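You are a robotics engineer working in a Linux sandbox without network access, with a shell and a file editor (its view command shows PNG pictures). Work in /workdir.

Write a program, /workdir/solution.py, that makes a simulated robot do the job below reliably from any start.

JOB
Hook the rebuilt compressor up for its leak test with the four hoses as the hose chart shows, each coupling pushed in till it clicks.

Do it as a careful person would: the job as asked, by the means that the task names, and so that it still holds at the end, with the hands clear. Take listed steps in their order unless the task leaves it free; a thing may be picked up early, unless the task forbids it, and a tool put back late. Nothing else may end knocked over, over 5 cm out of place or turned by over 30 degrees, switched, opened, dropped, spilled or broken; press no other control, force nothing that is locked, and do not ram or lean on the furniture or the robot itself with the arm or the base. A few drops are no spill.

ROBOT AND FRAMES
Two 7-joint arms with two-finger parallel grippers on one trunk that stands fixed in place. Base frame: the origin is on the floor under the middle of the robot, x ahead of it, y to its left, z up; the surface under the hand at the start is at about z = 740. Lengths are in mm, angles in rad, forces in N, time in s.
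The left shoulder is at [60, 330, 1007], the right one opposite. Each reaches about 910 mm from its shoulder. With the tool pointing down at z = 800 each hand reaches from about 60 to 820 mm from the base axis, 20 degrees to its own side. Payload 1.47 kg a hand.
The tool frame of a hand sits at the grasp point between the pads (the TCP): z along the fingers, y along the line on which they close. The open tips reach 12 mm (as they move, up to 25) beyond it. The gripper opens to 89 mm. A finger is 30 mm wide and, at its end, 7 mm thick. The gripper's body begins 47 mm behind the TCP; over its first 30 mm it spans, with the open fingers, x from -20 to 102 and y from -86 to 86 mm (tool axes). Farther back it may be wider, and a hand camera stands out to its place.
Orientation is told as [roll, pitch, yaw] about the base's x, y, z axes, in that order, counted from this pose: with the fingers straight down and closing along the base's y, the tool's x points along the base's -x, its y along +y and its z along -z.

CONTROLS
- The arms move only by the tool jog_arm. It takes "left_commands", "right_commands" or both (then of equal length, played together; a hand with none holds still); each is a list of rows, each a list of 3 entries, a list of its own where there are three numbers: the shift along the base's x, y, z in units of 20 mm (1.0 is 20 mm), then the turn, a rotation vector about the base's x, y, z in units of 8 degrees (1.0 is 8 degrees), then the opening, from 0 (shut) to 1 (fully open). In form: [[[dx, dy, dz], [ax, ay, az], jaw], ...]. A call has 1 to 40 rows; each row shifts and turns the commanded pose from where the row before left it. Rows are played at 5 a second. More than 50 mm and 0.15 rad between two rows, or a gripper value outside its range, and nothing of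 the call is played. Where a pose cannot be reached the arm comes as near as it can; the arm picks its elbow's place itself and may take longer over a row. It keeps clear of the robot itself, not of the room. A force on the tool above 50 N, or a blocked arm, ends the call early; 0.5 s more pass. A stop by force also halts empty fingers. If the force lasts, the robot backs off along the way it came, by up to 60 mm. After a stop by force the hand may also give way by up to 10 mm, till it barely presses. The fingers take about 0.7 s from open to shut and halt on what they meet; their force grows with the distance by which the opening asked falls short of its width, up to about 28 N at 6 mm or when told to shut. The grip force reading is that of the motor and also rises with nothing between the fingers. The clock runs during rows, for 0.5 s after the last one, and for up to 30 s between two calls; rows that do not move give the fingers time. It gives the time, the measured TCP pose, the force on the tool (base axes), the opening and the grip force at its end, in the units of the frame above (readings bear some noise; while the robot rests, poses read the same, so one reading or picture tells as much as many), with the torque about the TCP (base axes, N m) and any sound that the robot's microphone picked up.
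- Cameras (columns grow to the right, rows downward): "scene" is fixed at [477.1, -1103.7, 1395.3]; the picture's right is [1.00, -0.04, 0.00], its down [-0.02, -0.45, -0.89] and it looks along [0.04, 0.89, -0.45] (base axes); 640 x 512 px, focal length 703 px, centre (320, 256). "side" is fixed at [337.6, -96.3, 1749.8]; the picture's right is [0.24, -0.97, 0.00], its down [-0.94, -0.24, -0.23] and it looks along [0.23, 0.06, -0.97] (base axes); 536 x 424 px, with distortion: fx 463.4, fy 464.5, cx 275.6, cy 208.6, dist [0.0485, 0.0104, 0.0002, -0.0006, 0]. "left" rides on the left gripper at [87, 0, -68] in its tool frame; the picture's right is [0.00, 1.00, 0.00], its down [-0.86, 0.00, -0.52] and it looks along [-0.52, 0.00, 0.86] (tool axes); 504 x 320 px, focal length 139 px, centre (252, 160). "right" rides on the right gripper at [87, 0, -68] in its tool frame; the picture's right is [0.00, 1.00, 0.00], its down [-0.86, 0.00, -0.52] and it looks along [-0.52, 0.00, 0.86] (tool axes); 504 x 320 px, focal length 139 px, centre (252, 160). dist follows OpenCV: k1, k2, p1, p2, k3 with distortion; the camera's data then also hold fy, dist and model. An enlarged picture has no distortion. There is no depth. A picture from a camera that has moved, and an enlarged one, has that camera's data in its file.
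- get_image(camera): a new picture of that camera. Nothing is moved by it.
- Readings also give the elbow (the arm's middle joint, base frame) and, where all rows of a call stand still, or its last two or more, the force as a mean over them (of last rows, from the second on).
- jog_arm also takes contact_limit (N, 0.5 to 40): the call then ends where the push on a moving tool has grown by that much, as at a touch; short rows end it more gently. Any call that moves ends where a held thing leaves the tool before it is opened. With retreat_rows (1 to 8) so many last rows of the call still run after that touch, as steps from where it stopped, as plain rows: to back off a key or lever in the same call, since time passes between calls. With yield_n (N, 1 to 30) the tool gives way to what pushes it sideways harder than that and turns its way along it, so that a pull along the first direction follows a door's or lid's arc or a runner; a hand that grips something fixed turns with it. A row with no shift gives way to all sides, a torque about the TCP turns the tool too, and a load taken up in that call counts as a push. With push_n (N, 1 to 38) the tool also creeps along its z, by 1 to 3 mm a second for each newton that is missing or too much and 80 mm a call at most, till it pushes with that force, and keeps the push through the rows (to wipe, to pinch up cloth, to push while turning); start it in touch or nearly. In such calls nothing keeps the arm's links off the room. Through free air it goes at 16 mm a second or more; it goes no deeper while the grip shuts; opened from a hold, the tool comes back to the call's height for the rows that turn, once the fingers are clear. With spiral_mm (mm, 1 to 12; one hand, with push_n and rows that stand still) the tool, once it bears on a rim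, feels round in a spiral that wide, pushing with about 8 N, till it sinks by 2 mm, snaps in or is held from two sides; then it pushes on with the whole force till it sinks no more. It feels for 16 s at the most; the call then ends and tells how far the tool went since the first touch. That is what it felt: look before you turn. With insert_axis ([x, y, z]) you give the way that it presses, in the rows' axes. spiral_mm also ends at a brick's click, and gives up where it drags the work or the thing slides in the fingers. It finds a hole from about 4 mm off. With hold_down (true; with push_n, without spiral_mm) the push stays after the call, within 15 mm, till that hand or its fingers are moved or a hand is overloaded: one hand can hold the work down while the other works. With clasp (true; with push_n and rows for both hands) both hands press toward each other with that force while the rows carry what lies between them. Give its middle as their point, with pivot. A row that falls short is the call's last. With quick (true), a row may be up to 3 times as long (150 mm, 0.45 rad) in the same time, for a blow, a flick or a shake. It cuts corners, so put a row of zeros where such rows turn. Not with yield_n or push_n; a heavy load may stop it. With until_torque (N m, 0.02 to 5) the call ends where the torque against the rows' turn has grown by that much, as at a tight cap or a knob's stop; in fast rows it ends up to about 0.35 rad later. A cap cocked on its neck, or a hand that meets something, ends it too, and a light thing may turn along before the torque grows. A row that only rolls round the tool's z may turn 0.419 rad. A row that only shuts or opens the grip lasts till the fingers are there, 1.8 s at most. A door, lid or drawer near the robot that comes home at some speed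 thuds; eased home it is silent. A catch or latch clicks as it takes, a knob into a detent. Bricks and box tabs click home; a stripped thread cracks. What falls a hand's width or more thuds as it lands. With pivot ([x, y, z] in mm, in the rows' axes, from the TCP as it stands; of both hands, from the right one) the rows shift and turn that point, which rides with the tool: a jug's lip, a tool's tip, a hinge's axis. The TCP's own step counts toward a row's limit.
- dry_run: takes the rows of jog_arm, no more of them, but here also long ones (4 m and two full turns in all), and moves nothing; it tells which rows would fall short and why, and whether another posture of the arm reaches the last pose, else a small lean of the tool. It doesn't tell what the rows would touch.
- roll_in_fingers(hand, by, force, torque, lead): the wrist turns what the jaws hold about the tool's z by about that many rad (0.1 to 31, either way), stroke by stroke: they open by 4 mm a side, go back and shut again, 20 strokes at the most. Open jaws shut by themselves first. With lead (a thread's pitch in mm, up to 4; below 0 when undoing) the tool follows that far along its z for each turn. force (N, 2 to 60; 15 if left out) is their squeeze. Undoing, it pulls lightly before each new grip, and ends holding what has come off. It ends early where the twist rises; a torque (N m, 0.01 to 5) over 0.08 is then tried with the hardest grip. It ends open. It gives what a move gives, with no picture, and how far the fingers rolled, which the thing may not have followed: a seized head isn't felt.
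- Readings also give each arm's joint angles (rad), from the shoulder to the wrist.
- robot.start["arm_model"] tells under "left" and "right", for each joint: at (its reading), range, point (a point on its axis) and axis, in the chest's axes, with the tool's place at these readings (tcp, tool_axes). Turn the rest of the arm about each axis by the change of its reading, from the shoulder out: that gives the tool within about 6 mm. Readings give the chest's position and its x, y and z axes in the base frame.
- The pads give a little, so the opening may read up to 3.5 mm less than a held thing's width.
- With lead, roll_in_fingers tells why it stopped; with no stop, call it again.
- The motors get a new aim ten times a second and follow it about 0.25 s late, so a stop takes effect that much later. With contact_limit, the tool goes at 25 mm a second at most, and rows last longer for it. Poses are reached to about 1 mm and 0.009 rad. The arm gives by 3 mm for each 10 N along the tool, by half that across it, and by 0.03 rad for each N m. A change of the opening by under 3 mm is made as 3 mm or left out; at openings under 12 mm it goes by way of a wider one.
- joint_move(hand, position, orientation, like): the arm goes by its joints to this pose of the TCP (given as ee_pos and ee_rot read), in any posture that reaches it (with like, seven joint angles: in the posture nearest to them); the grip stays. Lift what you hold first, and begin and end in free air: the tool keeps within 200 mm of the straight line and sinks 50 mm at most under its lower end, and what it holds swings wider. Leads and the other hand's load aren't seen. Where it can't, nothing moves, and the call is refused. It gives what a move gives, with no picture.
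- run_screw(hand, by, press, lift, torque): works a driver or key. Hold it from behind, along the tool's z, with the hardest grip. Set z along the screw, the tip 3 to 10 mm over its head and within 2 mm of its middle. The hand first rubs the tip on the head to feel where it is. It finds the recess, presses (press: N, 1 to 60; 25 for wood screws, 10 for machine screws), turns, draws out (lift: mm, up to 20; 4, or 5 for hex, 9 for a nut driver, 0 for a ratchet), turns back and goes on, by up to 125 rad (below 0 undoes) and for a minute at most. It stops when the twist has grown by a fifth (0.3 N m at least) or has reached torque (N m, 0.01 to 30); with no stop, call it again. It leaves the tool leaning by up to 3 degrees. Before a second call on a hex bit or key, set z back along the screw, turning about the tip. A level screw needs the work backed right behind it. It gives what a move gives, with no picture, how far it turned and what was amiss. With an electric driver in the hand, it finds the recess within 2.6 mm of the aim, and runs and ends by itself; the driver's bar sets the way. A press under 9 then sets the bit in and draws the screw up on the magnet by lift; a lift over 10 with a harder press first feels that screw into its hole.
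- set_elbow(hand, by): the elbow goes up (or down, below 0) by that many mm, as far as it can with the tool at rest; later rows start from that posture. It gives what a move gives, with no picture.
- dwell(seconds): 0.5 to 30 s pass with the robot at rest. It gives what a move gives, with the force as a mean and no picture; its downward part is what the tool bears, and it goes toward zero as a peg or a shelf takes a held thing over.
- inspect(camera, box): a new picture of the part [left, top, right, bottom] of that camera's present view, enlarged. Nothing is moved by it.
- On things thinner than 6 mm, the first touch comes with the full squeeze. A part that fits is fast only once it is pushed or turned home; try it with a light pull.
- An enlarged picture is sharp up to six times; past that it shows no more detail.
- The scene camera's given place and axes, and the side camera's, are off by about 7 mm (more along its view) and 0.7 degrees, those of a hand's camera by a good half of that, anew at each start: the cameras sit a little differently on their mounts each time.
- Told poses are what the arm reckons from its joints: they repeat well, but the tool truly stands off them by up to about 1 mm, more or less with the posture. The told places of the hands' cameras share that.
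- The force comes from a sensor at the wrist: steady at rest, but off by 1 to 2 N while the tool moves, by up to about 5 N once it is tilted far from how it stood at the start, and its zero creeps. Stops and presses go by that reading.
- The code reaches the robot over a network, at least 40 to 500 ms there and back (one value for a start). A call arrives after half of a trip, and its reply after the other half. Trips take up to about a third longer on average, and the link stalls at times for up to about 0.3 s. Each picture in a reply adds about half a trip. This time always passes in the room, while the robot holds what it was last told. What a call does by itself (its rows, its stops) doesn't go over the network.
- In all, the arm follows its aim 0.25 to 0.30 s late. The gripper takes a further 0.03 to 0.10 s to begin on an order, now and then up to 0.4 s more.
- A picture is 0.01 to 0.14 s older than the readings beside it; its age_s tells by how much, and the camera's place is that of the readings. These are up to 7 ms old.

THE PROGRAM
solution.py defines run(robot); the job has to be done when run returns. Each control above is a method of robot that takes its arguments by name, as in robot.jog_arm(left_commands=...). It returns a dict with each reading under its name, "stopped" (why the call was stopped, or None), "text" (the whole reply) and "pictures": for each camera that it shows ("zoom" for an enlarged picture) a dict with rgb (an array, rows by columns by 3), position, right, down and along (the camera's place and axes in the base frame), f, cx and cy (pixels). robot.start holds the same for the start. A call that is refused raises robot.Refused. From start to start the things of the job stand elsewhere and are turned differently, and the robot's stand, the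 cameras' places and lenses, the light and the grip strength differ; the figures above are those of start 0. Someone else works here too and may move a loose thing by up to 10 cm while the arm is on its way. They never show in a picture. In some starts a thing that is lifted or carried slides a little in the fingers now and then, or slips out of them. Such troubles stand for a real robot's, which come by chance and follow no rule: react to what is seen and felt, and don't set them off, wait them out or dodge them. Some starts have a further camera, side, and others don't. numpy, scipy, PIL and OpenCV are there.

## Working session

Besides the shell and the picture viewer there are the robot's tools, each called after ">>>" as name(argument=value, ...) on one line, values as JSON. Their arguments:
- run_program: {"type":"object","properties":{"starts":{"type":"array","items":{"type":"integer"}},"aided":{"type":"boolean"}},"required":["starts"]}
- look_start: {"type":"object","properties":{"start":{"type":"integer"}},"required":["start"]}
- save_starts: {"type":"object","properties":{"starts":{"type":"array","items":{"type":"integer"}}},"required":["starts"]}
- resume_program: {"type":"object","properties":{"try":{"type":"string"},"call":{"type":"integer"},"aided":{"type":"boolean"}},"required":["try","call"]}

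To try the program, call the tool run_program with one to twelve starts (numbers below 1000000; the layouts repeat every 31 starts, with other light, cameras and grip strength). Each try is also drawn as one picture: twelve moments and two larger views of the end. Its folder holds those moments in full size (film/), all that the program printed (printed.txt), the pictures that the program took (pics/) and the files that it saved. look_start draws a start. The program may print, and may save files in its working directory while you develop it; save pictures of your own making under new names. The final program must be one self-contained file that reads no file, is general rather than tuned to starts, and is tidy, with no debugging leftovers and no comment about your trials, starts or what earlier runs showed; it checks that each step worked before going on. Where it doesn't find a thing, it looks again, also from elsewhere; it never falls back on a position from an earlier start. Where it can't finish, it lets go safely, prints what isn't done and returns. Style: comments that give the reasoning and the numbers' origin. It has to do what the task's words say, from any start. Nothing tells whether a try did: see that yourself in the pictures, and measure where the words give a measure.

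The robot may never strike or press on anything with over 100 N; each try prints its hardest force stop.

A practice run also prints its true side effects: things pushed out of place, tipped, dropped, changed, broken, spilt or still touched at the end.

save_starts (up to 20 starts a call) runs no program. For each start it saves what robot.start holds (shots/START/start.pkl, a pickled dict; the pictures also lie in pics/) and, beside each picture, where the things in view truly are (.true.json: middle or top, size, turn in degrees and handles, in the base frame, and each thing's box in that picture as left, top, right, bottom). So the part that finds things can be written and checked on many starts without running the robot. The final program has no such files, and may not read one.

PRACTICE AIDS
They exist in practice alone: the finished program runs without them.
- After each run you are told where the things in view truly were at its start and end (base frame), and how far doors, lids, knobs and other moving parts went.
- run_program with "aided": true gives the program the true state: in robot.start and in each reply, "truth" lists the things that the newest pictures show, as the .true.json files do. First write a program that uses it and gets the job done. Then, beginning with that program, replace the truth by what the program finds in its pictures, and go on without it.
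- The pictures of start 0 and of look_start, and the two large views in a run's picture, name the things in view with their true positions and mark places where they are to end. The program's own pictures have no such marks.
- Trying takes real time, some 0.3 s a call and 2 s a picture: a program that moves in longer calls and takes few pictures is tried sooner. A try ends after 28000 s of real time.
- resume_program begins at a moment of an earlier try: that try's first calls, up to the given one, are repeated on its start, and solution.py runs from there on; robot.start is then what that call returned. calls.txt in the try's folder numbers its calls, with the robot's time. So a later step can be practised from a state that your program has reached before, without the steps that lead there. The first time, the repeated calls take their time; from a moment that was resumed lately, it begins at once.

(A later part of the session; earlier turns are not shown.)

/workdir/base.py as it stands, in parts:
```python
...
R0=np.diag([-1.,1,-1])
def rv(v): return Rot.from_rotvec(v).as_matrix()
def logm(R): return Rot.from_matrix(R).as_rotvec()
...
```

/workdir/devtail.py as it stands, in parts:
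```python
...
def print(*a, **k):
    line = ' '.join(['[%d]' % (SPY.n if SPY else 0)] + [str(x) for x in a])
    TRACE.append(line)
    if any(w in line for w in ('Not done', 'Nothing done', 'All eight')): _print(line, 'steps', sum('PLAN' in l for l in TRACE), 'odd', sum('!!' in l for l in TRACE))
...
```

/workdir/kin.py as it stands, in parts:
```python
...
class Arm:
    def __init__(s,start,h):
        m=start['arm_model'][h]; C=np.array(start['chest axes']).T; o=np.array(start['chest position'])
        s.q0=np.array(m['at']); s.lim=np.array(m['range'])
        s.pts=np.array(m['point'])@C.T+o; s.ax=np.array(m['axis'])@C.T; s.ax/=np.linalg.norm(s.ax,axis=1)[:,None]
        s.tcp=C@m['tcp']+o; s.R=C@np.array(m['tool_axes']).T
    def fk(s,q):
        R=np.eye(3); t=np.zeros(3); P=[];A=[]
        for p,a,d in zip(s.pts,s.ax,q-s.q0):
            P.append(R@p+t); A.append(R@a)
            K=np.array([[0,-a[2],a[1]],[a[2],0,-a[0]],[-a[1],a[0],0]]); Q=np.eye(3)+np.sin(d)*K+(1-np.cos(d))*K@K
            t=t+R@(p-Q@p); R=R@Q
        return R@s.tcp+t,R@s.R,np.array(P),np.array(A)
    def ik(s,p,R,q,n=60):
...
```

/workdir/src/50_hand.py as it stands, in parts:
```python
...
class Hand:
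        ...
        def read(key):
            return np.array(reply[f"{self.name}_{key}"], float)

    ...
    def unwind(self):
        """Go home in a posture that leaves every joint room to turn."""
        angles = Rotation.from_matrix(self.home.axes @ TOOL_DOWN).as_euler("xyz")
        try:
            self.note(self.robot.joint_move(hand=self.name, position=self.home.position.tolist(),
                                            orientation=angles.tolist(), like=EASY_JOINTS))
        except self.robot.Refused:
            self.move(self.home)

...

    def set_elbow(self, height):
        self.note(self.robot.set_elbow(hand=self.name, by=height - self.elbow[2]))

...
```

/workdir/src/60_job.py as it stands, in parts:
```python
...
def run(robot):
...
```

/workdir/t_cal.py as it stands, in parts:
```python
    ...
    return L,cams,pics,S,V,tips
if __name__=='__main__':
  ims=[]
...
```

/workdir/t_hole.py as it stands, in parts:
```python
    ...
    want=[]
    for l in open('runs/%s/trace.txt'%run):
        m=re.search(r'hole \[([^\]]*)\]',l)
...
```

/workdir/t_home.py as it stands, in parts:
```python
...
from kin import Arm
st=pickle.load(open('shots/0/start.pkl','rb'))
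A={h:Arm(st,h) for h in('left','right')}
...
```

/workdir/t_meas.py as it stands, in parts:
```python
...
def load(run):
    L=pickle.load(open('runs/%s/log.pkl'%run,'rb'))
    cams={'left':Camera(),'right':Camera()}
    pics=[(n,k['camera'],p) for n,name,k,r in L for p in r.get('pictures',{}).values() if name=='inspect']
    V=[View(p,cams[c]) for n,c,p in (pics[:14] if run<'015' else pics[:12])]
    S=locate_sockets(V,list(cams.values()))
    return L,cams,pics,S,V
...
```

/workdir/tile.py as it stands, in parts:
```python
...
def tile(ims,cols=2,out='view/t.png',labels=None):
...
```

View /workdir/runs/017_start0/film.png

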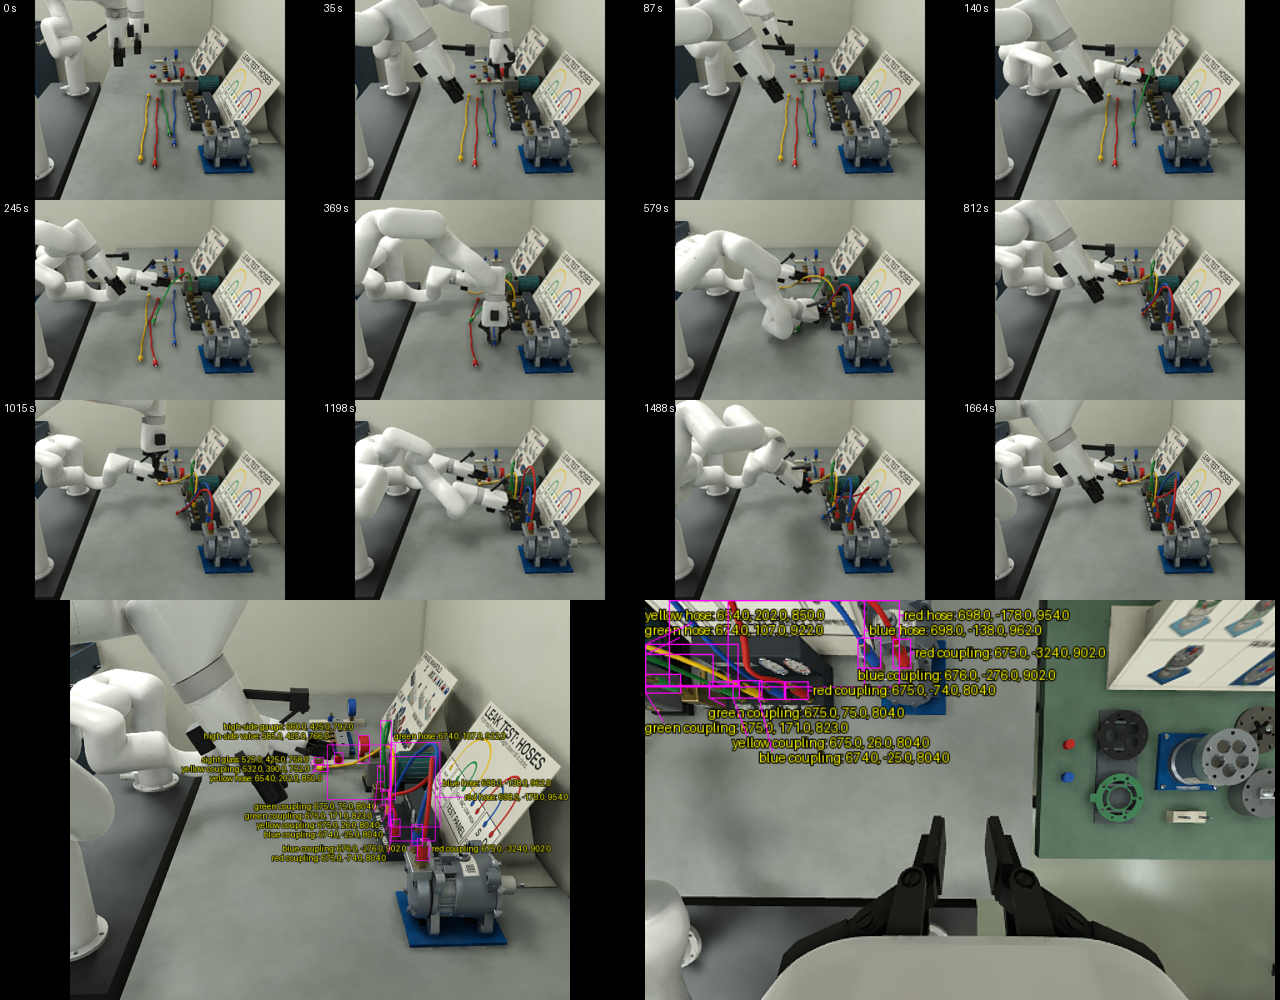

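```bash
cd /workdir && grep -n "elbow" runs/017_start0/trace.txt | head -30 | cut -c1-150; python3 - <<'E'
import pickle
L=pickle.load(open('/workdir/runs/017_start0/log.pkl','rb'))
for n,name,k,r in L[74:104]:
    if name in('inspect','dwell'): continue
    print(n,name,len(k.get('left_commands',[])),r['left_ee_pos'],r['left_joint angles'],r['left_elbow'],[l[:200] for l in r['text'].split('\n') if not l.startswith(('left_','right_','chest','clock','left joints'))])
E
```

```text
133:[345] elbow 1089 -> 1089 wrist 779 -> 779 [-1.76 -1.18  2.24  2.08  0.61 -0.67  0.62]
134:[346] elbow 1089 -> 1104 wrist 779 -> 774 [-1.83 -1.11  2.34  2.05  0.67 -0.71  0.48]
179:[475] elbow 1093 -> 1093 wrist 779 -> 779 [-1.77 -1.16  2.26  2.07  0.63 -0.67  0.59]
180:[476] elbow 1093 -> 1111 wrist 779 -> 773 [-1.86 -1.08  2.39  2.04  0.71 -0.73  0.4 ]
221:[581] elbow 1092 -> 1092 wrist 782 -> 782 [-1.76 -1.17  2.24  2.08  0.59 -0.66  0.62]
222:[582] elbow 1092 -> 1106 wrist 782 -> 775 [-1.83 -1.1   2.35  2.05  0.66 -0.71  0.47]
75 jog_arm 9 [533.3, 284.9, 768.2] [1.047, 0.599, -0.874, 2.162, 0.311, 0.672, -1.532] [191.0, 183.2, 1230.1] []
76 jog_arm 2 [533.2, 284.9, 768.4] [1.049, 0.599, -0.874, 2.162, 0.311, 0.672, -1.532] [191.0, 183.2, 1230.1] []
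77 jog_arm 26 [662.8, 170.3, 872.0] [1.686, 1.66, -1.377, 2.07, 2.957, 0.419, -1.29] [78.1, 35.1, 971.1] []
80 jog_arm 1 [659.8, 169.8, 871.5] [1.721, 1.784, -1.386, 2.07, 3.06, 0.398, -1.265] [68.9, 41.1, 935.0] []
83 jog_arm 3 [654.2, 170.1, 848.5] [1.758, 1.906, -1.358, 2.066, 3.065, 0.389, -1.136] [60.2, 52.0, 900.0] []
85 jog_arm 3 [654.1, 170.1, 845.6] [1.758, 1.913, -1.354, 2.061, 3.074, 0.384, -1.134] [60.1, 52.8, 898.0] []
86 jog_arm 3 [654.0, 170.1, 843.5] [1.761, 1.93, -1.353, 2.058, 3.075, 0.38, -1.119] [59.0, 54.9, 893.1] []
87 jog_arm 3 [653.6, 170.2, 842.5] [1.763, 1.939, -1.351, 2.056, 3.082, 0.377, -1.117] [58.9, 56.1, 891.2] []
88 jog_arm 3 [654.0, 170.2, 839.4] [1.761, 1.939, -1.347, 2.053, 3.072, 0.377, -1.11] [58.9, 56.1, 891.2] []
89 jog_arm 3 [653.9, 170.2, 839.1] [1.766, 1.962, -1.349, 2.051, 3.067, 0.375, -1.08] [58.0, 58.9, 885.0] []
90 jog_arm 3 [653.6, 170.3, 838.4] [1.766, 1.962, -1.347, 2.049, 3.072, 0.372, -1.077] [58.0, 58.9, 885.0] []
91 jog_arm 3 [653.7, 170.0, 837.8] [1.768, 1.97, -1.347, 2.047, 3.072, 0.372, -1.08] [57.8, 59.9, 881.9] []
92 jog_arm 3 [653.7, 170.2, 837.4] [1.768, 1.97, -1.347, 2.047, 3.077, 0.37, -1.077] [57.8, 59.9, 881.9] []
93 jog_arm 3 [653.8, 170.2, 832.9] [1.77, 1.979, -1.342, 2.046, 3.084, 0.375, -1.077] [58.1, 60.8, 879.9] ['heard: snap']
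94 jog_arm 5 [653.7, 170.3, 832.8] [1.77, 1.979, -1.342, 2.044, 3.084, 0.372, -1.073] [58.1, 60.8, 879.9] []
95 jog_arm 5 [653.8, 170.1, 832.9] [1.77, 1.976, -1.342, 2.044, 3.077, 0.372, -1.073] [58.1, 60.8, 879.9] []
96 jog_arm 2 [653.9, 169.9, 831.9] [1.766, 1.967, -1.34, 2.046, 3.065, 0.375, -1.073] [57.9, 59.0, 883.3] []
97 jog_arm 17 [547.9, 170.0, 855.6] [2.145, 1.852, -1.222, 2.388, 3.039, 0.344, -1.056] [-48.9, 71.0, 909.0] ["left hand out of reach, approached as far as the arm can: row 7 (row 7: the arm would meet the robot's body; short by 16.0 mm and 0.0 rad)"]
98 jog_arm 9 [548.0, 170.1, 855.6] [2.145, 1.852, -1.222, 2.388, 3.039, 0.344, -1.056] [-48.9, 71.0, 909.0] ["left hand out of reach, approached as far as the arm can: row 1 (row 1: the arm would meet the robot's body; short by 40.0 mm and 0.105 rad)"]
99 jog_arm 9 [548.0, 170.1, 855.6] [2.145, 1.852, -1.222, 2.388, 3.039, 0.344, -1.056] [-48.9, 71.0, 909.0] ["left hand out of reach, approached as far as the arm can: row 1 (row 1: the arm would meet the robot's body; short by 40.0 mm and 0.105 rad)"]
100 jog_arm 7 [548.0, 170.1, 855.6] [2.145, 1.852, -1.222, 2.388, 3.039, 0.344, -1.056] [-48.9, 71.0, 909.0] ["left hand out of reach, approached as far as the arm can: row 1 (row 1: the arm would meet the robot's body; short by 33.0 mm and 0.122 rad)"]
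103 jog_arm 8 [548.0, 170.1, 855.6] [2.145, 1.852, -1.222, 2.388, 3.039, 0.344, -1.056] [-48.9, 71.0, 909.0] ["left hand out of reach, approached as far as the arm can: row 1 (row 1: the arm would meet the robot's body; short by 33.0 mm and 0.122 rad)"]
```

```bash
cd /workdir && cat t_ik.py; python3 - <<'E'
import pickle,collections
L=pickle.load(open('/workdir/runs/017_start0/log.pkl','rb'))
seen=set()
for n,name,k,r in L:
    if name=='dry_run':
        t=r['text']; key=t[:25]+str(len(t)//60)
        if key not in seen: seen.add(key); print(n,list(r.keys()),t[:900],'\n')
E
```

```text
import pickle,numpy as np
from kin import *
np.set_printoptions(suppress=True,precision=2,linewidth=200)
for run in ('014_start0','014_start7'):
    L=pickle.load(open('runs/%s/log.pkl'%run,'rb'))
    st=pickle.load(open('shots/%d/start.pkl'%(int(run.split('start')[1])%31),'rb'))
    A={h:Arm(st,h) for h in('left','right')}
    last=st; c=0
    for n,name,k,r in L:
        if name=='jog_arm':
            h='left' if 'left_commands' in k else 'right'
            rows=k[h+'_commands']; q=np.array(last[h+'_joint angles']); p,R=A[h].fk(q)[:2]; q0=q.copy()
            for row in rows:
                for j in range(3):
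                    p=p+np.array(row[0])*20/3; R=rv(np.array(row[1])*np.radians(8)/3)@R
                    q2=A[h].ik(p,R,q)
                    if q2 is not None: q=q2
            qt=np.array(r[h+'_joint angles'])
            if np.abs(qt-q0).max()>0.6 and n>44 and c<28:
                c+=1; print(n,h[0],len(rows),'%.1fs'%(r['clock']-last['clock']),q0,'->',qt,'err',qt-q)
        if 'left_joint angles' in r: last=r
67 ['stopped', 'text', 'every row is in reach', 'pictures', 'truth', 'real'] every row is in reach 

114 ['stopped', 'text', 'left hand would fall short', 'pictures', 'truth', 'real'] left hand would fall short: row 1, 2, 3, 4, 5, 6 (row 1: the arm would meet the robot's body; short by 355.0 mm and 0.698 rad; another posture of the arm reaches the last pose) 

115 ['stopped', 'text', 'right hand would fall short', 'pictures', 'truth', 'real'] right hand would fall short: row 6, 7, 8 (row 6: the arm would meet the other arm; short by 17.0 mm and 0.07 rad; no clear posture reaches the last pose from here; it does with the tool turned by [0.07, 0.0, 0.244] rad about the base axes) 

121 ['stopped', 'text', 'left hand would fall short', 'pictures', 'truth', 'real'] left hand would fall short: row 1, 2, 3, 4, 5, 6, 7, 8 (row 1: the arm would meet the robot's body; short by 143.0 mm and 0.506 rad; another posture of the arm reaches the last pose) 

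128 ['stopped', 'text', 'right hand would fall short', 'pictures', 'truth', 'real'] right hand would fall short: row 8, 9, 10 (row 8: the arm would meet the other arm; short by 6.0 mm and 0.052 rad; no clear posture reaches the last pose from here; it does with the tool turned by [0.07, 0.0, 0.244] rad about the base axes) 

318 ['stopped', 'text', 'right hand would fall short', 'pictures', 'truth', 'real'] right hand would fall short: row 7, 8, 9 (row 7: the arm would meet the other arm; short by 28.0 mm and 0.192 rad; another posture of the arm reaches the last pose) 

662 ['stopped', 'text', 'left hand would fall short', 'pictures', 'truth', 'real'] left hand would fall short: row 1, 2, 3, 4, 5, 6, 7 (row 1: the arm would meet the robot's body; short by 110.0 mm and 0.75 rad; no clear posture reaches the last pose from here; it does with the tool turned by [-0.07, -0.244, 0.0] rad about the base axes) 
```

```bash
cd /workdir && cat > t_ik2.py <<'E'
import pickle,numpy as np,sys,re
from kin import *
from multiprocessing import Pool
np.set_printoptions(suppress=True,precision=2,linewidth=200)
def one(run):
    out=[]
    L=pickle.load(open('runs/%s/log.pkl'%run,'rb'))
    st=pickle.load(open('shots/%d/start.pkl'%(int(run.split('start')[1])%31),'rb'))
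    A={h:Arm(st,h) for h in('left','right')}
    T=open('runs/%s/trace.txt'%run).read().split('\n')
    for i,l in enumerate(T):
        if 'PLAN' not in l or 'Grip' not in l: continue
        w=l.split(); h=w[2]; n0=int(w[0][1:-1])
        last=[x[3] for x in L[:n0] if h+'_joint angles' in x[3]][-1]
        q=np.array(last[h+'_joint angles']); p,R=A[h].fk(q)[:2]; errs=[]; ok=False
        for n,name,k,r in L[n0:n0+12]:
            if name in('set_elbow','joint_move') or r.get('stopped'): break
            if name!='jog_arm' or h+'_commands' not in k: continue
            rows=k[h+'_commands']
            for row in rows:
                for j in range(2):
                    p=p+np.array(row[0])*10; R=rv(np.array(row[1])*np.radians(4))@R
                    q2=A[h].ik(p,R,q)
                    if q2 is not None: q=q2
            qt=np.array(r[h+'_joint angles']); errs.append(np.abs(qt-q).max())
            if rows[0][2]==0 and len(rows)>8: ok=True; break
        if ok:
            P=A[h].fk(qt)[2]; Pm=A[h].fk(q)[2]
            out.append((errs[-1],run[2:].replace('start',''),h[0],w[4],np.array(errs[:-1]).max().round(2),qt,P[3].round(),P[5,2].round(),'model',Pm[3].round(),Pm[5,2].round()))
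    return out
import glob
runs=[d.split('/')[1] for d in glob.glob('runs/01[67]_start*/log.pkl')]
R=sum(Pool(8).map(one,runs),[]); R.sort(key=lambda r:r[0])
e=np.array([r[0] for r in R]); print(len(e),np.percentile(e,[10,50,75,90,95,100]))
for r in R[-25:]: print('%.2f'%r[0],*r[1:])
E
nproc; time python3 t_ik2.py
```

```text
2
197 [0.01 0.04 0.17 2.01 2.87 5.81]
1.18 7_0 r HIGH 0.78 [-1.76 -1.18  2.24  2.08  0.61 -0.67  0.62] [ 153.  -59. 1089.] 857.0 model [101. -36. 983.] 935.0
1.28 7_0 r GAS 0.03 [ 0.9   0.77 -0.27  1.57 -1.76  0.53  2.31] [ 221. -151. 1182.] 1007.0 model [ 128.  -51. 1087.] 968.0
1.52 7_0 r HIGH 0.04 [-1.77 -1.16  2.26  2.07  0.63 -0.67  0.59] [ 155.  -61. 1093.] 856.0 model [ 99. -41. 946.] 953.0
1.78 6_11 l GAS 0.04 [ 1.15  0.68 -0.69  1.98 -2.39  0.6   3.08] [ 178.  146. 1209.] 990.0 model [106.  55. 902.] 974.0
1.93 6_10 l GAS 0.07 [ 1.62  1.79 -1.55  2.12 -0.46 -0.61  2.18] [ 99.  42. 943.] 962.0 model [ 180.  151. 1212.] 993.0
2.15 7_16 r D 0.04 [-0.45  0.73  0.92  2.27  0.46 -1.18 -0.69] [ 276. -387. 1204.] 959.0 model [ 103. -331. 1302.] 1134.0
2.23 7_0 r S 0.06 [ 2.46 -0.76 -2.11  2.34  0.34 -1.15 -0.73] [ 261. -435. 1200.] 961.0 model [ 115. -310. 1299.] 1140.0
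2.25 7_19 r S 0.03 [-0.72  0.81  1.09  2.33  0.34 -1.16 -0.8 ] [ 264. -446. 1191.] 965.0 model [  88. -355. 1302.] 1129.0
2.47 6_2 l N2 0.03 [-0.42  0.88  0.69  2.28  0.19 -1.27 -0.54] [ 303.  402. 1162.] 873.0 model [ 114.  325. 1300.] 1089.0
2.58 7_1 l N2 0.1 [ 0.51  0.75 -0.08  2.19  0.47 -1.11 -0.05] [ 270.  217. 1185.] 865.0 model [  91.   34. 1022.] 938.0
2.59 6_5 r D 0.02 [-0.34  0.78  0.81  2.08  0.46 -1.07 -0.72] [ 290. -371. 1191.] 958.0 model [ 160. -103. 1172.] 1055.0
2.72 7_20 l N2 0.06 [ 0.3   0.73  0.01  2.26  0.34 -1.17 -0.06] [ 283.  259. 1190.] 863.0 model [  80.  164. 1253.] 1051.0
2.76 7_29 r S 2.01 [ 1.69 -1.59 -1.58  2.33 -2.83  0.9   1.35] [ 146. -615. 1001.] 1001.0 model [ 234. -285. 1244.] 946.0
2.85 7_6 l INLET 0.08 [ 1.42  1.   -1.32  2.25  3.06  0.66 -2.1 ] [ 148.   87. 1155.] 1005.0 model [ 285.  446. 1164.] 914.0
2.86 6_4 l INLET 1.12 [ 1.2   0.69 -1.21  2.27  3.    0.73 -2.4 ] [ 179.  162. 1222.] 1027.0 model [ 260.  512. 1131.] 927.0
2.89 7_27 l GAS 3.27 [-1.6  -1.65  1.75  2.22 -0.12 -0.71  1.74] [121.  41. 975.] 929.0 model [ 299.  489. 1086.] 945.0
2.90 6_13 l INLET 0.07 [ 2.22 -1.08 -2.    2.33  0.14 -1.17 -0.98] [ 260.  516. 1125.] 928.0 model [ 182.  207. 1249.] 1034.0
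3.06 6_4 r D 0.31 [-0.34  0.54  0.6   2.36  0.29 -1.06 -0.39] [ 248. -365. 1236.] 949.0 model [ 180. -539. 1181.] 1048.0
3.07 6_10 r D 0.03 [ 1.81 -0.68 -1.77  2.26 -2.9   0.65  2.29] [ 157. -505. 1227.] 1065.0 model [ 238. -422. 1227.] 952.0
3.28 6_8 r D 0.08 [-0.22  0.69  0.64  2.1   0.43 -1.02 -0.56] [ 280. -348. 1206.] 953.0 model [ 206. -339. 1266.] 1083.0
3.29 7_1 r GAS 0.02 [ 3.02 -1.34 -1.92  1.75 -2.73  1.47  1.93] [ 354. -317. 1056.] 943.0 model [ 300. -308. 1182.] 944.0
3.36 7_29 r GAS 0.06 [ 2.85 -1.33 -1.9   1.91 -2.78  1.46  1.93] [ 351. -364. 1060.] 942.0 model [ 320. -309. 1151.] 927.0
3.37 7_6 r S 0.05 [-0.3   0.52  0.55  2.37  0.29 -1.05 -0.35] [ 243. -358. 1240.] 949.0 model [ 157. -316. 1288.] 1090.0
3.55 6_11 r VAC 0.04 [ 0.81  1.06  0.05  1.52  1.03 -1.   -0.52] [ 253. -125. 1103.] 854.0 model [ 323. -310. 1145.] 962.0
5.81 7_1 r D 2.09 [ 1.7  -1.28 -1.63  2.32 -2.82  0.82  1.65] [ 150. -602. 1087.] 1021.0 model [ 153. -191. 1253.] 1075.0
real	0m15.128s
user	0m24.888s
sys	0m1.253s
```

```bash
cd /workdir && cat > t_sw.py <<'E'
import pickle,numpy as np,sys,re,glob
from base import *
np.set_printoptions(suppress=True,precision=2,linewidth=220)
class BArm:
    def __init__(s,start,h):
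        m=start['arm_model'][h]; C=np.array(start['chest axes']).T; o=np.array(start['chest position'])
        s.q0=np.array(m['at']); s.lim=np.array(m['range'])
        s.pts=np.array(m['point'])@C.T+o; s.ax=np.array(m['axis'])@C.T; s.ax/=np.linalg.norm(s.ax,axis=1)[:,None]
        s.tcp=C@m['tcp']+o; s.R=C@np.array(m['tool_axes']).T
    def fk(s,q):
        n=len(q); R=np.tile(np.eye(3),(n,1,1)); t=np.zeros((n,3)); P=[];A=[]
        for p,a,d in zip(s.pts,s.ax,(q-s.q0).T):
            P.append(R@p+t); A.append(R@a)
            R=R@Rot.from_rotvec(np.outer(d,a)).as_matrix(); t=P[-1]-R@p
        return R@s.tcp+t,R@s.R,np.stack(P,1),np.stack(A,1)
    def step(s,q,p,Rt,it=2):
        for i in range(it):
            x,Q,P,A=s.fk(q); e=np.concatenate([(p-x)/300,Rot.from_matrix(Rt@Q.transpose(0,2,1)).as_rotvec()],1)
            J=np.concatenate([np.cross(A,x[:,None]-P)/300,A],2)
            dq=(J@np.linalg.solve(J.transpose(0,2,1)@J+1e-3*np.eye(6),e[...,None]))[...,0]
            q=q+dq
        return q,P,np.linalg.svd(J,compute_uv=False)[:,-1],np.abs(e).max(1)
def pose(r,h): return np.array(r[h+'_ee_pos']),Rot.from_euler('xyz',r[h+'_ee_rot']).as_matrix()@R0
def plans():
  out=[]
  for d in sorted(glob.glob('runs/01[67]_start*/log.pkl')):
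    run=d.split('/')[1]
    L=pickle.load(open(d,'rb')); T=open('runs/%s/trace.txt'%run).read().split('\n')
    for i,l in enumerate(T):
        if 'PLAN' not in l or 'Grip' not in l: continue
        w=l.split(); h=w[2]; n0=int(w[0][1:-1])
        last=[x[3] for x in L[:n0] if h+'_joint angles' in x[3]][-1]
        p,R=pose(last,h); path=[(p,R)]; ok=False
        if abs(abs(p[1])-420)>5: continue
        for n,name,k,r in L[n0:n0+12]:
            if name in('set_elbow','joint_move') or r.get('stopped'): break
            if name!='jog_arm' or h+'_commands' not in k: continue
            rows=k[h+'_commands']; prev=None
            for row in rows:
                if prev is not None and row[:2]!=prev: path.append((p,R))
                p=p+np.array(row[0])*20; R=rv(np.array(row[1])*np.radians(8))@R; prev=row[:2]
            path.append((p,R))
            if rows[0][2]==0 and len(rows)>8: ok=True; break
        if ok:
            p=p-[5,0,42]; path.append((p,R)); ih=len(path)-1
            p=p-110*R[:,2]; path.append((p,R)); path.append((np.array([min(p[0],495),p[1],1050]),R)); path.append(path[0])
            out.append(dict(run=run[2:].replace('start',''),h=h,sock=w[4],path=path,ih=ih,q0=np.array(last[h+'_joint angles']),qt=np.array(r[h+'_joint angles'])))
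  return out
def simulate(A,path,q,ih,side):
    M=dict(lim=9,sv=9,inw=999,q4=0,err=0,low=9999)
    for i,((p0,Ra),(p1,Rb)) in enumerate(zip(path,path[1:]),1):
        w=logm(Rb@Ra.T); n=int(max(np.linalg.norm(p1-p0)/20,np.linalg.norm(w)/0.07))+1
        for t in np.arange(1,n+1)/n:
            q,P,sv,e=A.step(q,p0+t*(p1-p0),rv(t*w)@Ra)
            M['lim']=np.minimum(M['lim'],np.minimum(q-A.lim[:,0],A.lim[:,1]-q).min(1)); M['sv']=np.minimum(M['sv'],sv)
            M['inw']=np.minimum(M['inw'],side*P[:,3,1]); M['q4']=np.maximum(M['q4'],q[:,3]); M['err']=np.maximum(M['err'],e); M['low']=np.minimum(M['low'],P[:,3,2])
        if i==ih: M['W']=P[:,5,2]-path[i][0][2]+815; M['q']=q; M['E']=P[:,3]
    return M
def swivels(A,p,R,q,steps):
    q=A.step(np.array([q],float),p,R,20)[0]; out={0:q[0]}
    for sg in(1,-1):
        qq=q.copy(); last=None
        for i in range(1,400):
            x,Q,P,Ax=A.fk(qq); J=np.concatenate([np.cross(Ax,x[:,None]-P)/300,Ax],2)[0].T; n=np.linalg.svd(J)[2][-1]
            n*=np.sign(n@last) if last is not None else sg*np.sign(n[0]); last=n
            qq=A.step(qq+0.05*n,p,R,3)[0]
            if (qq<A.lim[:,0]).any() or (qq>A.lim[:,1]).any(): break
            if i%steps==0: out[sg*i]=qq[0]
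    return np.array([out[k] for k in sorted(out)])
if __name__=='__main__':
    st=pickle.load(open('shots/0/start.pkl','rb')); A={h:BArm(st,h) for h in('left','right')}
    PL=plans(); pickle.dump(PL,open('plans.pkl','wb')); print(len(PL))
    for h in A:
        pl=[p for p in PL if p['h']==h][0]; Q=swivels(A[h],*pl['path'][0],pl['q0'],8); P=A[h].fk(Q)[2]
        print(h); print(np.c_[Q,P[:,3].round(),P[:,5].round()])
E
python3 t_sw.py
```

```text
197
left
[[  -2.89   -1.95    0.22    2.37    1.87    2.87   -1.21  345.    269.    947.    290.    349.   1285.  ]
 [  -2.66   -1.88    0.36    2.35    1.69    2.67   -1.28  329.    211.    965.    294.    347.   1287.  ]
 [  -2.43   -1.77    0.5     2.35    1.55    2.44   -1.3   300.    155.    994.    295.    347.   1288.  ]
 [  -2.2    -1.63    0.61    2.36    1.43    2.19   -1.28  257.    109.   1032.    294.    347.   1287.  ]
 [  -1.97   -1.47    0.68    2.37    1.31    1.94   -1.23  203.     79.   1078.    291.    349.   1285.  ]
 [  -1.76   -1.29    0.72    2.38    1.19    1.7    -1.16  144.     71.   1126.    287.    350.   1283.  ]
 [  -1.53   -1.11    0.7     2.4     1.06    1.47   -1.07   84.     84.   1172.    281.    353.   1280.  ]
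 [  -1.3    -0.96    0.64    2.43    0.9     1.27   -0.96   31.    114.   1210.    275.    358.   1277.  ]
 [  -1.05   -0.84    0.52    2.45    0.74    1.12   -0.83  -11.    154.   1236.    268.    364.   1273.  ]
 [  -0.8    -0.76    0.36    2.47    0.56    1.     -0.69  -43.    198.   1253.    262.    372.   1270.  ]
 [  -0.54   -0.72    0.18    2.49    0.37    0.93   -0.54  -67.    242.   1262.    256.    381.   1267.  ]
 [  -0.3    -0.71   -0.01    2.5     0.18    0.89   -0.39  -84.    287.   1264.    251.    392.   1264.  ]
 [  -0.06   -0.72   -0.2     2.5    -0.02    0.88   -0.23  -96.    332.   1261.    248.    403.   1262.  ]
 [   0.18   -0.77   -0.37    2.5    -0.23    0.9    -0.06 -103.    379.   1252.    246.    415.   1262.  ]
 [   0.41   -0.85   -0.53    2.48   -0.44    0.95    0.11 -103.    430.   1235.    247.    428.   1262.  ]
 [   0.63   -0.96   -0.66    2.46   -0.65    1.06    0.27  -96.    483.   1209.    249.    440.   1263.  ]
 [   0.85   -1.11   -0.74    2.44   -0.84    1.21    0.42  -76.    537.   1173.    252.    451.   1265.  ]
 [   1.06   -1.28   -0.77    2.41   -1.01    1.4     0.55  -41.    583.   1126.    256.    460.   1267.  ]
 [   1.27   -1.47   -0.74    2.39   -1.15    1.63    0.65    7.    615.   1076.    260.    466.   1269.  ]
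 [   1.48   -1.64   -0.67    2.37   -1.28    1.87    0.72   65.    627.   1027.    263.    470.   1270.  ]
 [   1.7    -1.8    -0.56    2.36   -1.39    2.11    0.78  126.    619.    984.    266.    473.   1272.  ]
 [   1.94   -1.92   -0.42    2.35   -1.5     2.34    0.81  185.    595.    953.    267.    475.   1272.  ]
 [   2.19   -2.     -0.25    2.35   -1.62    2.57    0.81  236.    558.    933.    267.    475.   1272.  ]]
right
[[  -2.94   -1.95    0.19    2.37    1.92    2.91   -1.18  347.   -281.    946.    288.   -351.   1285.  ]
 [  -2.72   -1.89    0.33    2.35    1.72    2.72   -1.27  335.   -225.    962.    294.   -348.   1288.  ]
 [  -2.48   -1.79    0.47    2.34    1.58    2.49   -1.3   308.   -167.    988.    296.   -348.   1289.  ]
 [  -2.25   -1.66    0.59    2.35    1.45    2.24   -1.28  268.   -118.   1024.    295.   -348.   1288.  ]
 [  -2.03   -1.5     0.67    2.36    1.34    2.     -1.24  217.    -84.   1068.    292.   -349.   1287.  ]
 [  -1.81   -1.32    0.71    2.37    1.22    1.75   -1.18  158.    -71.   1117.    288.   -351.   1285.  ]
 [  -1.59   -1.15    0.71    2.39    1.09    1.52   -1.09   98.    -79.   1163.    283.   -353.   1282.  ]
 [  -1.35   -0.99    0.66    2.42    0.94    1.31   -0.98   43.   -106.   1203.    277.   -357.   1279.  ]
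 [  -1.11   -0.86    0.55    2.44    0.77    1.15   -0.86   -2.   -145.   1232.    270.   -363.   1275.  ]
 [  -0.86   -0.77    0.4     2.46    0.59    1.03   -0.72  -36.   -188.   1251.    263.   -371.   1272.  ]
 [  -0.6    -0.72    0.22    2.48    0.41    0.95   -0.57  -61.   -233.   1261.    258.   -380.   1268.  ]
 [  -0.35   -0.7     0.03    2.49    0.22    0.9    -0.42  -80.   -277.   1264.    253.   -390.   1266.  ]
 [  -0.11   -0.71   -0.16    2.5     0.02    0.88   -0.26  -93.   -321.   1262.    249.   -401.   1264.  ]
 [   0.13   -0.75   -0.34    2.49   -0.19    0.89   -0.1  -101.   -368.   1254.    247.   -413.   1263.  ]
 [   0.36   -0.82   -0.5     2.48   -0.4     0.94    0.07 -103.   -418.   1240.    247.   -426.   1263.  ]
 [   0.58   -0.93   -0.63    2.46   -0.6     1.03    0.23  -98.   -471.   1216.    249.   -438.   1264.  ]
 [   0.8    -1.07   -0.72    2.44   -0.8     1.17    0.39  -81.   -525.   1182.    252.   -449.   1265.  ]
 [   1.01   -1.24   -0.76    2.41   -0.98    1.36    0.52  -49.   -574.   1137.    256.   -459.   1267.  ]
 [   1.22   -1.43   -0.75    2.39   -1.13    1.58    0.63   -4.   -609.   1087.    260.   -465.   1270.  ]
 [   1.43   -1.6    -0.69    2.37   -1.25    1.82    0.71   52.   -626.   1037.    263.   -470.   1271.  ]
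 [   1.65   -1.76   -0.58    2.36   -1.37    2.06    0.77  113.   -622.    994.    266.   -473.   1273.  ]
 [   1.89   -1.89   -0.45    2.35   -1.48    2.3     0.8   173.   -601.    960.    267.   -475.   1274.  ]
 [   2.13   -1.98   -0.28    2.34   -1.6     2.52    0.81  226.   -567.    937.    268.   -476.   1274.  ]]
```

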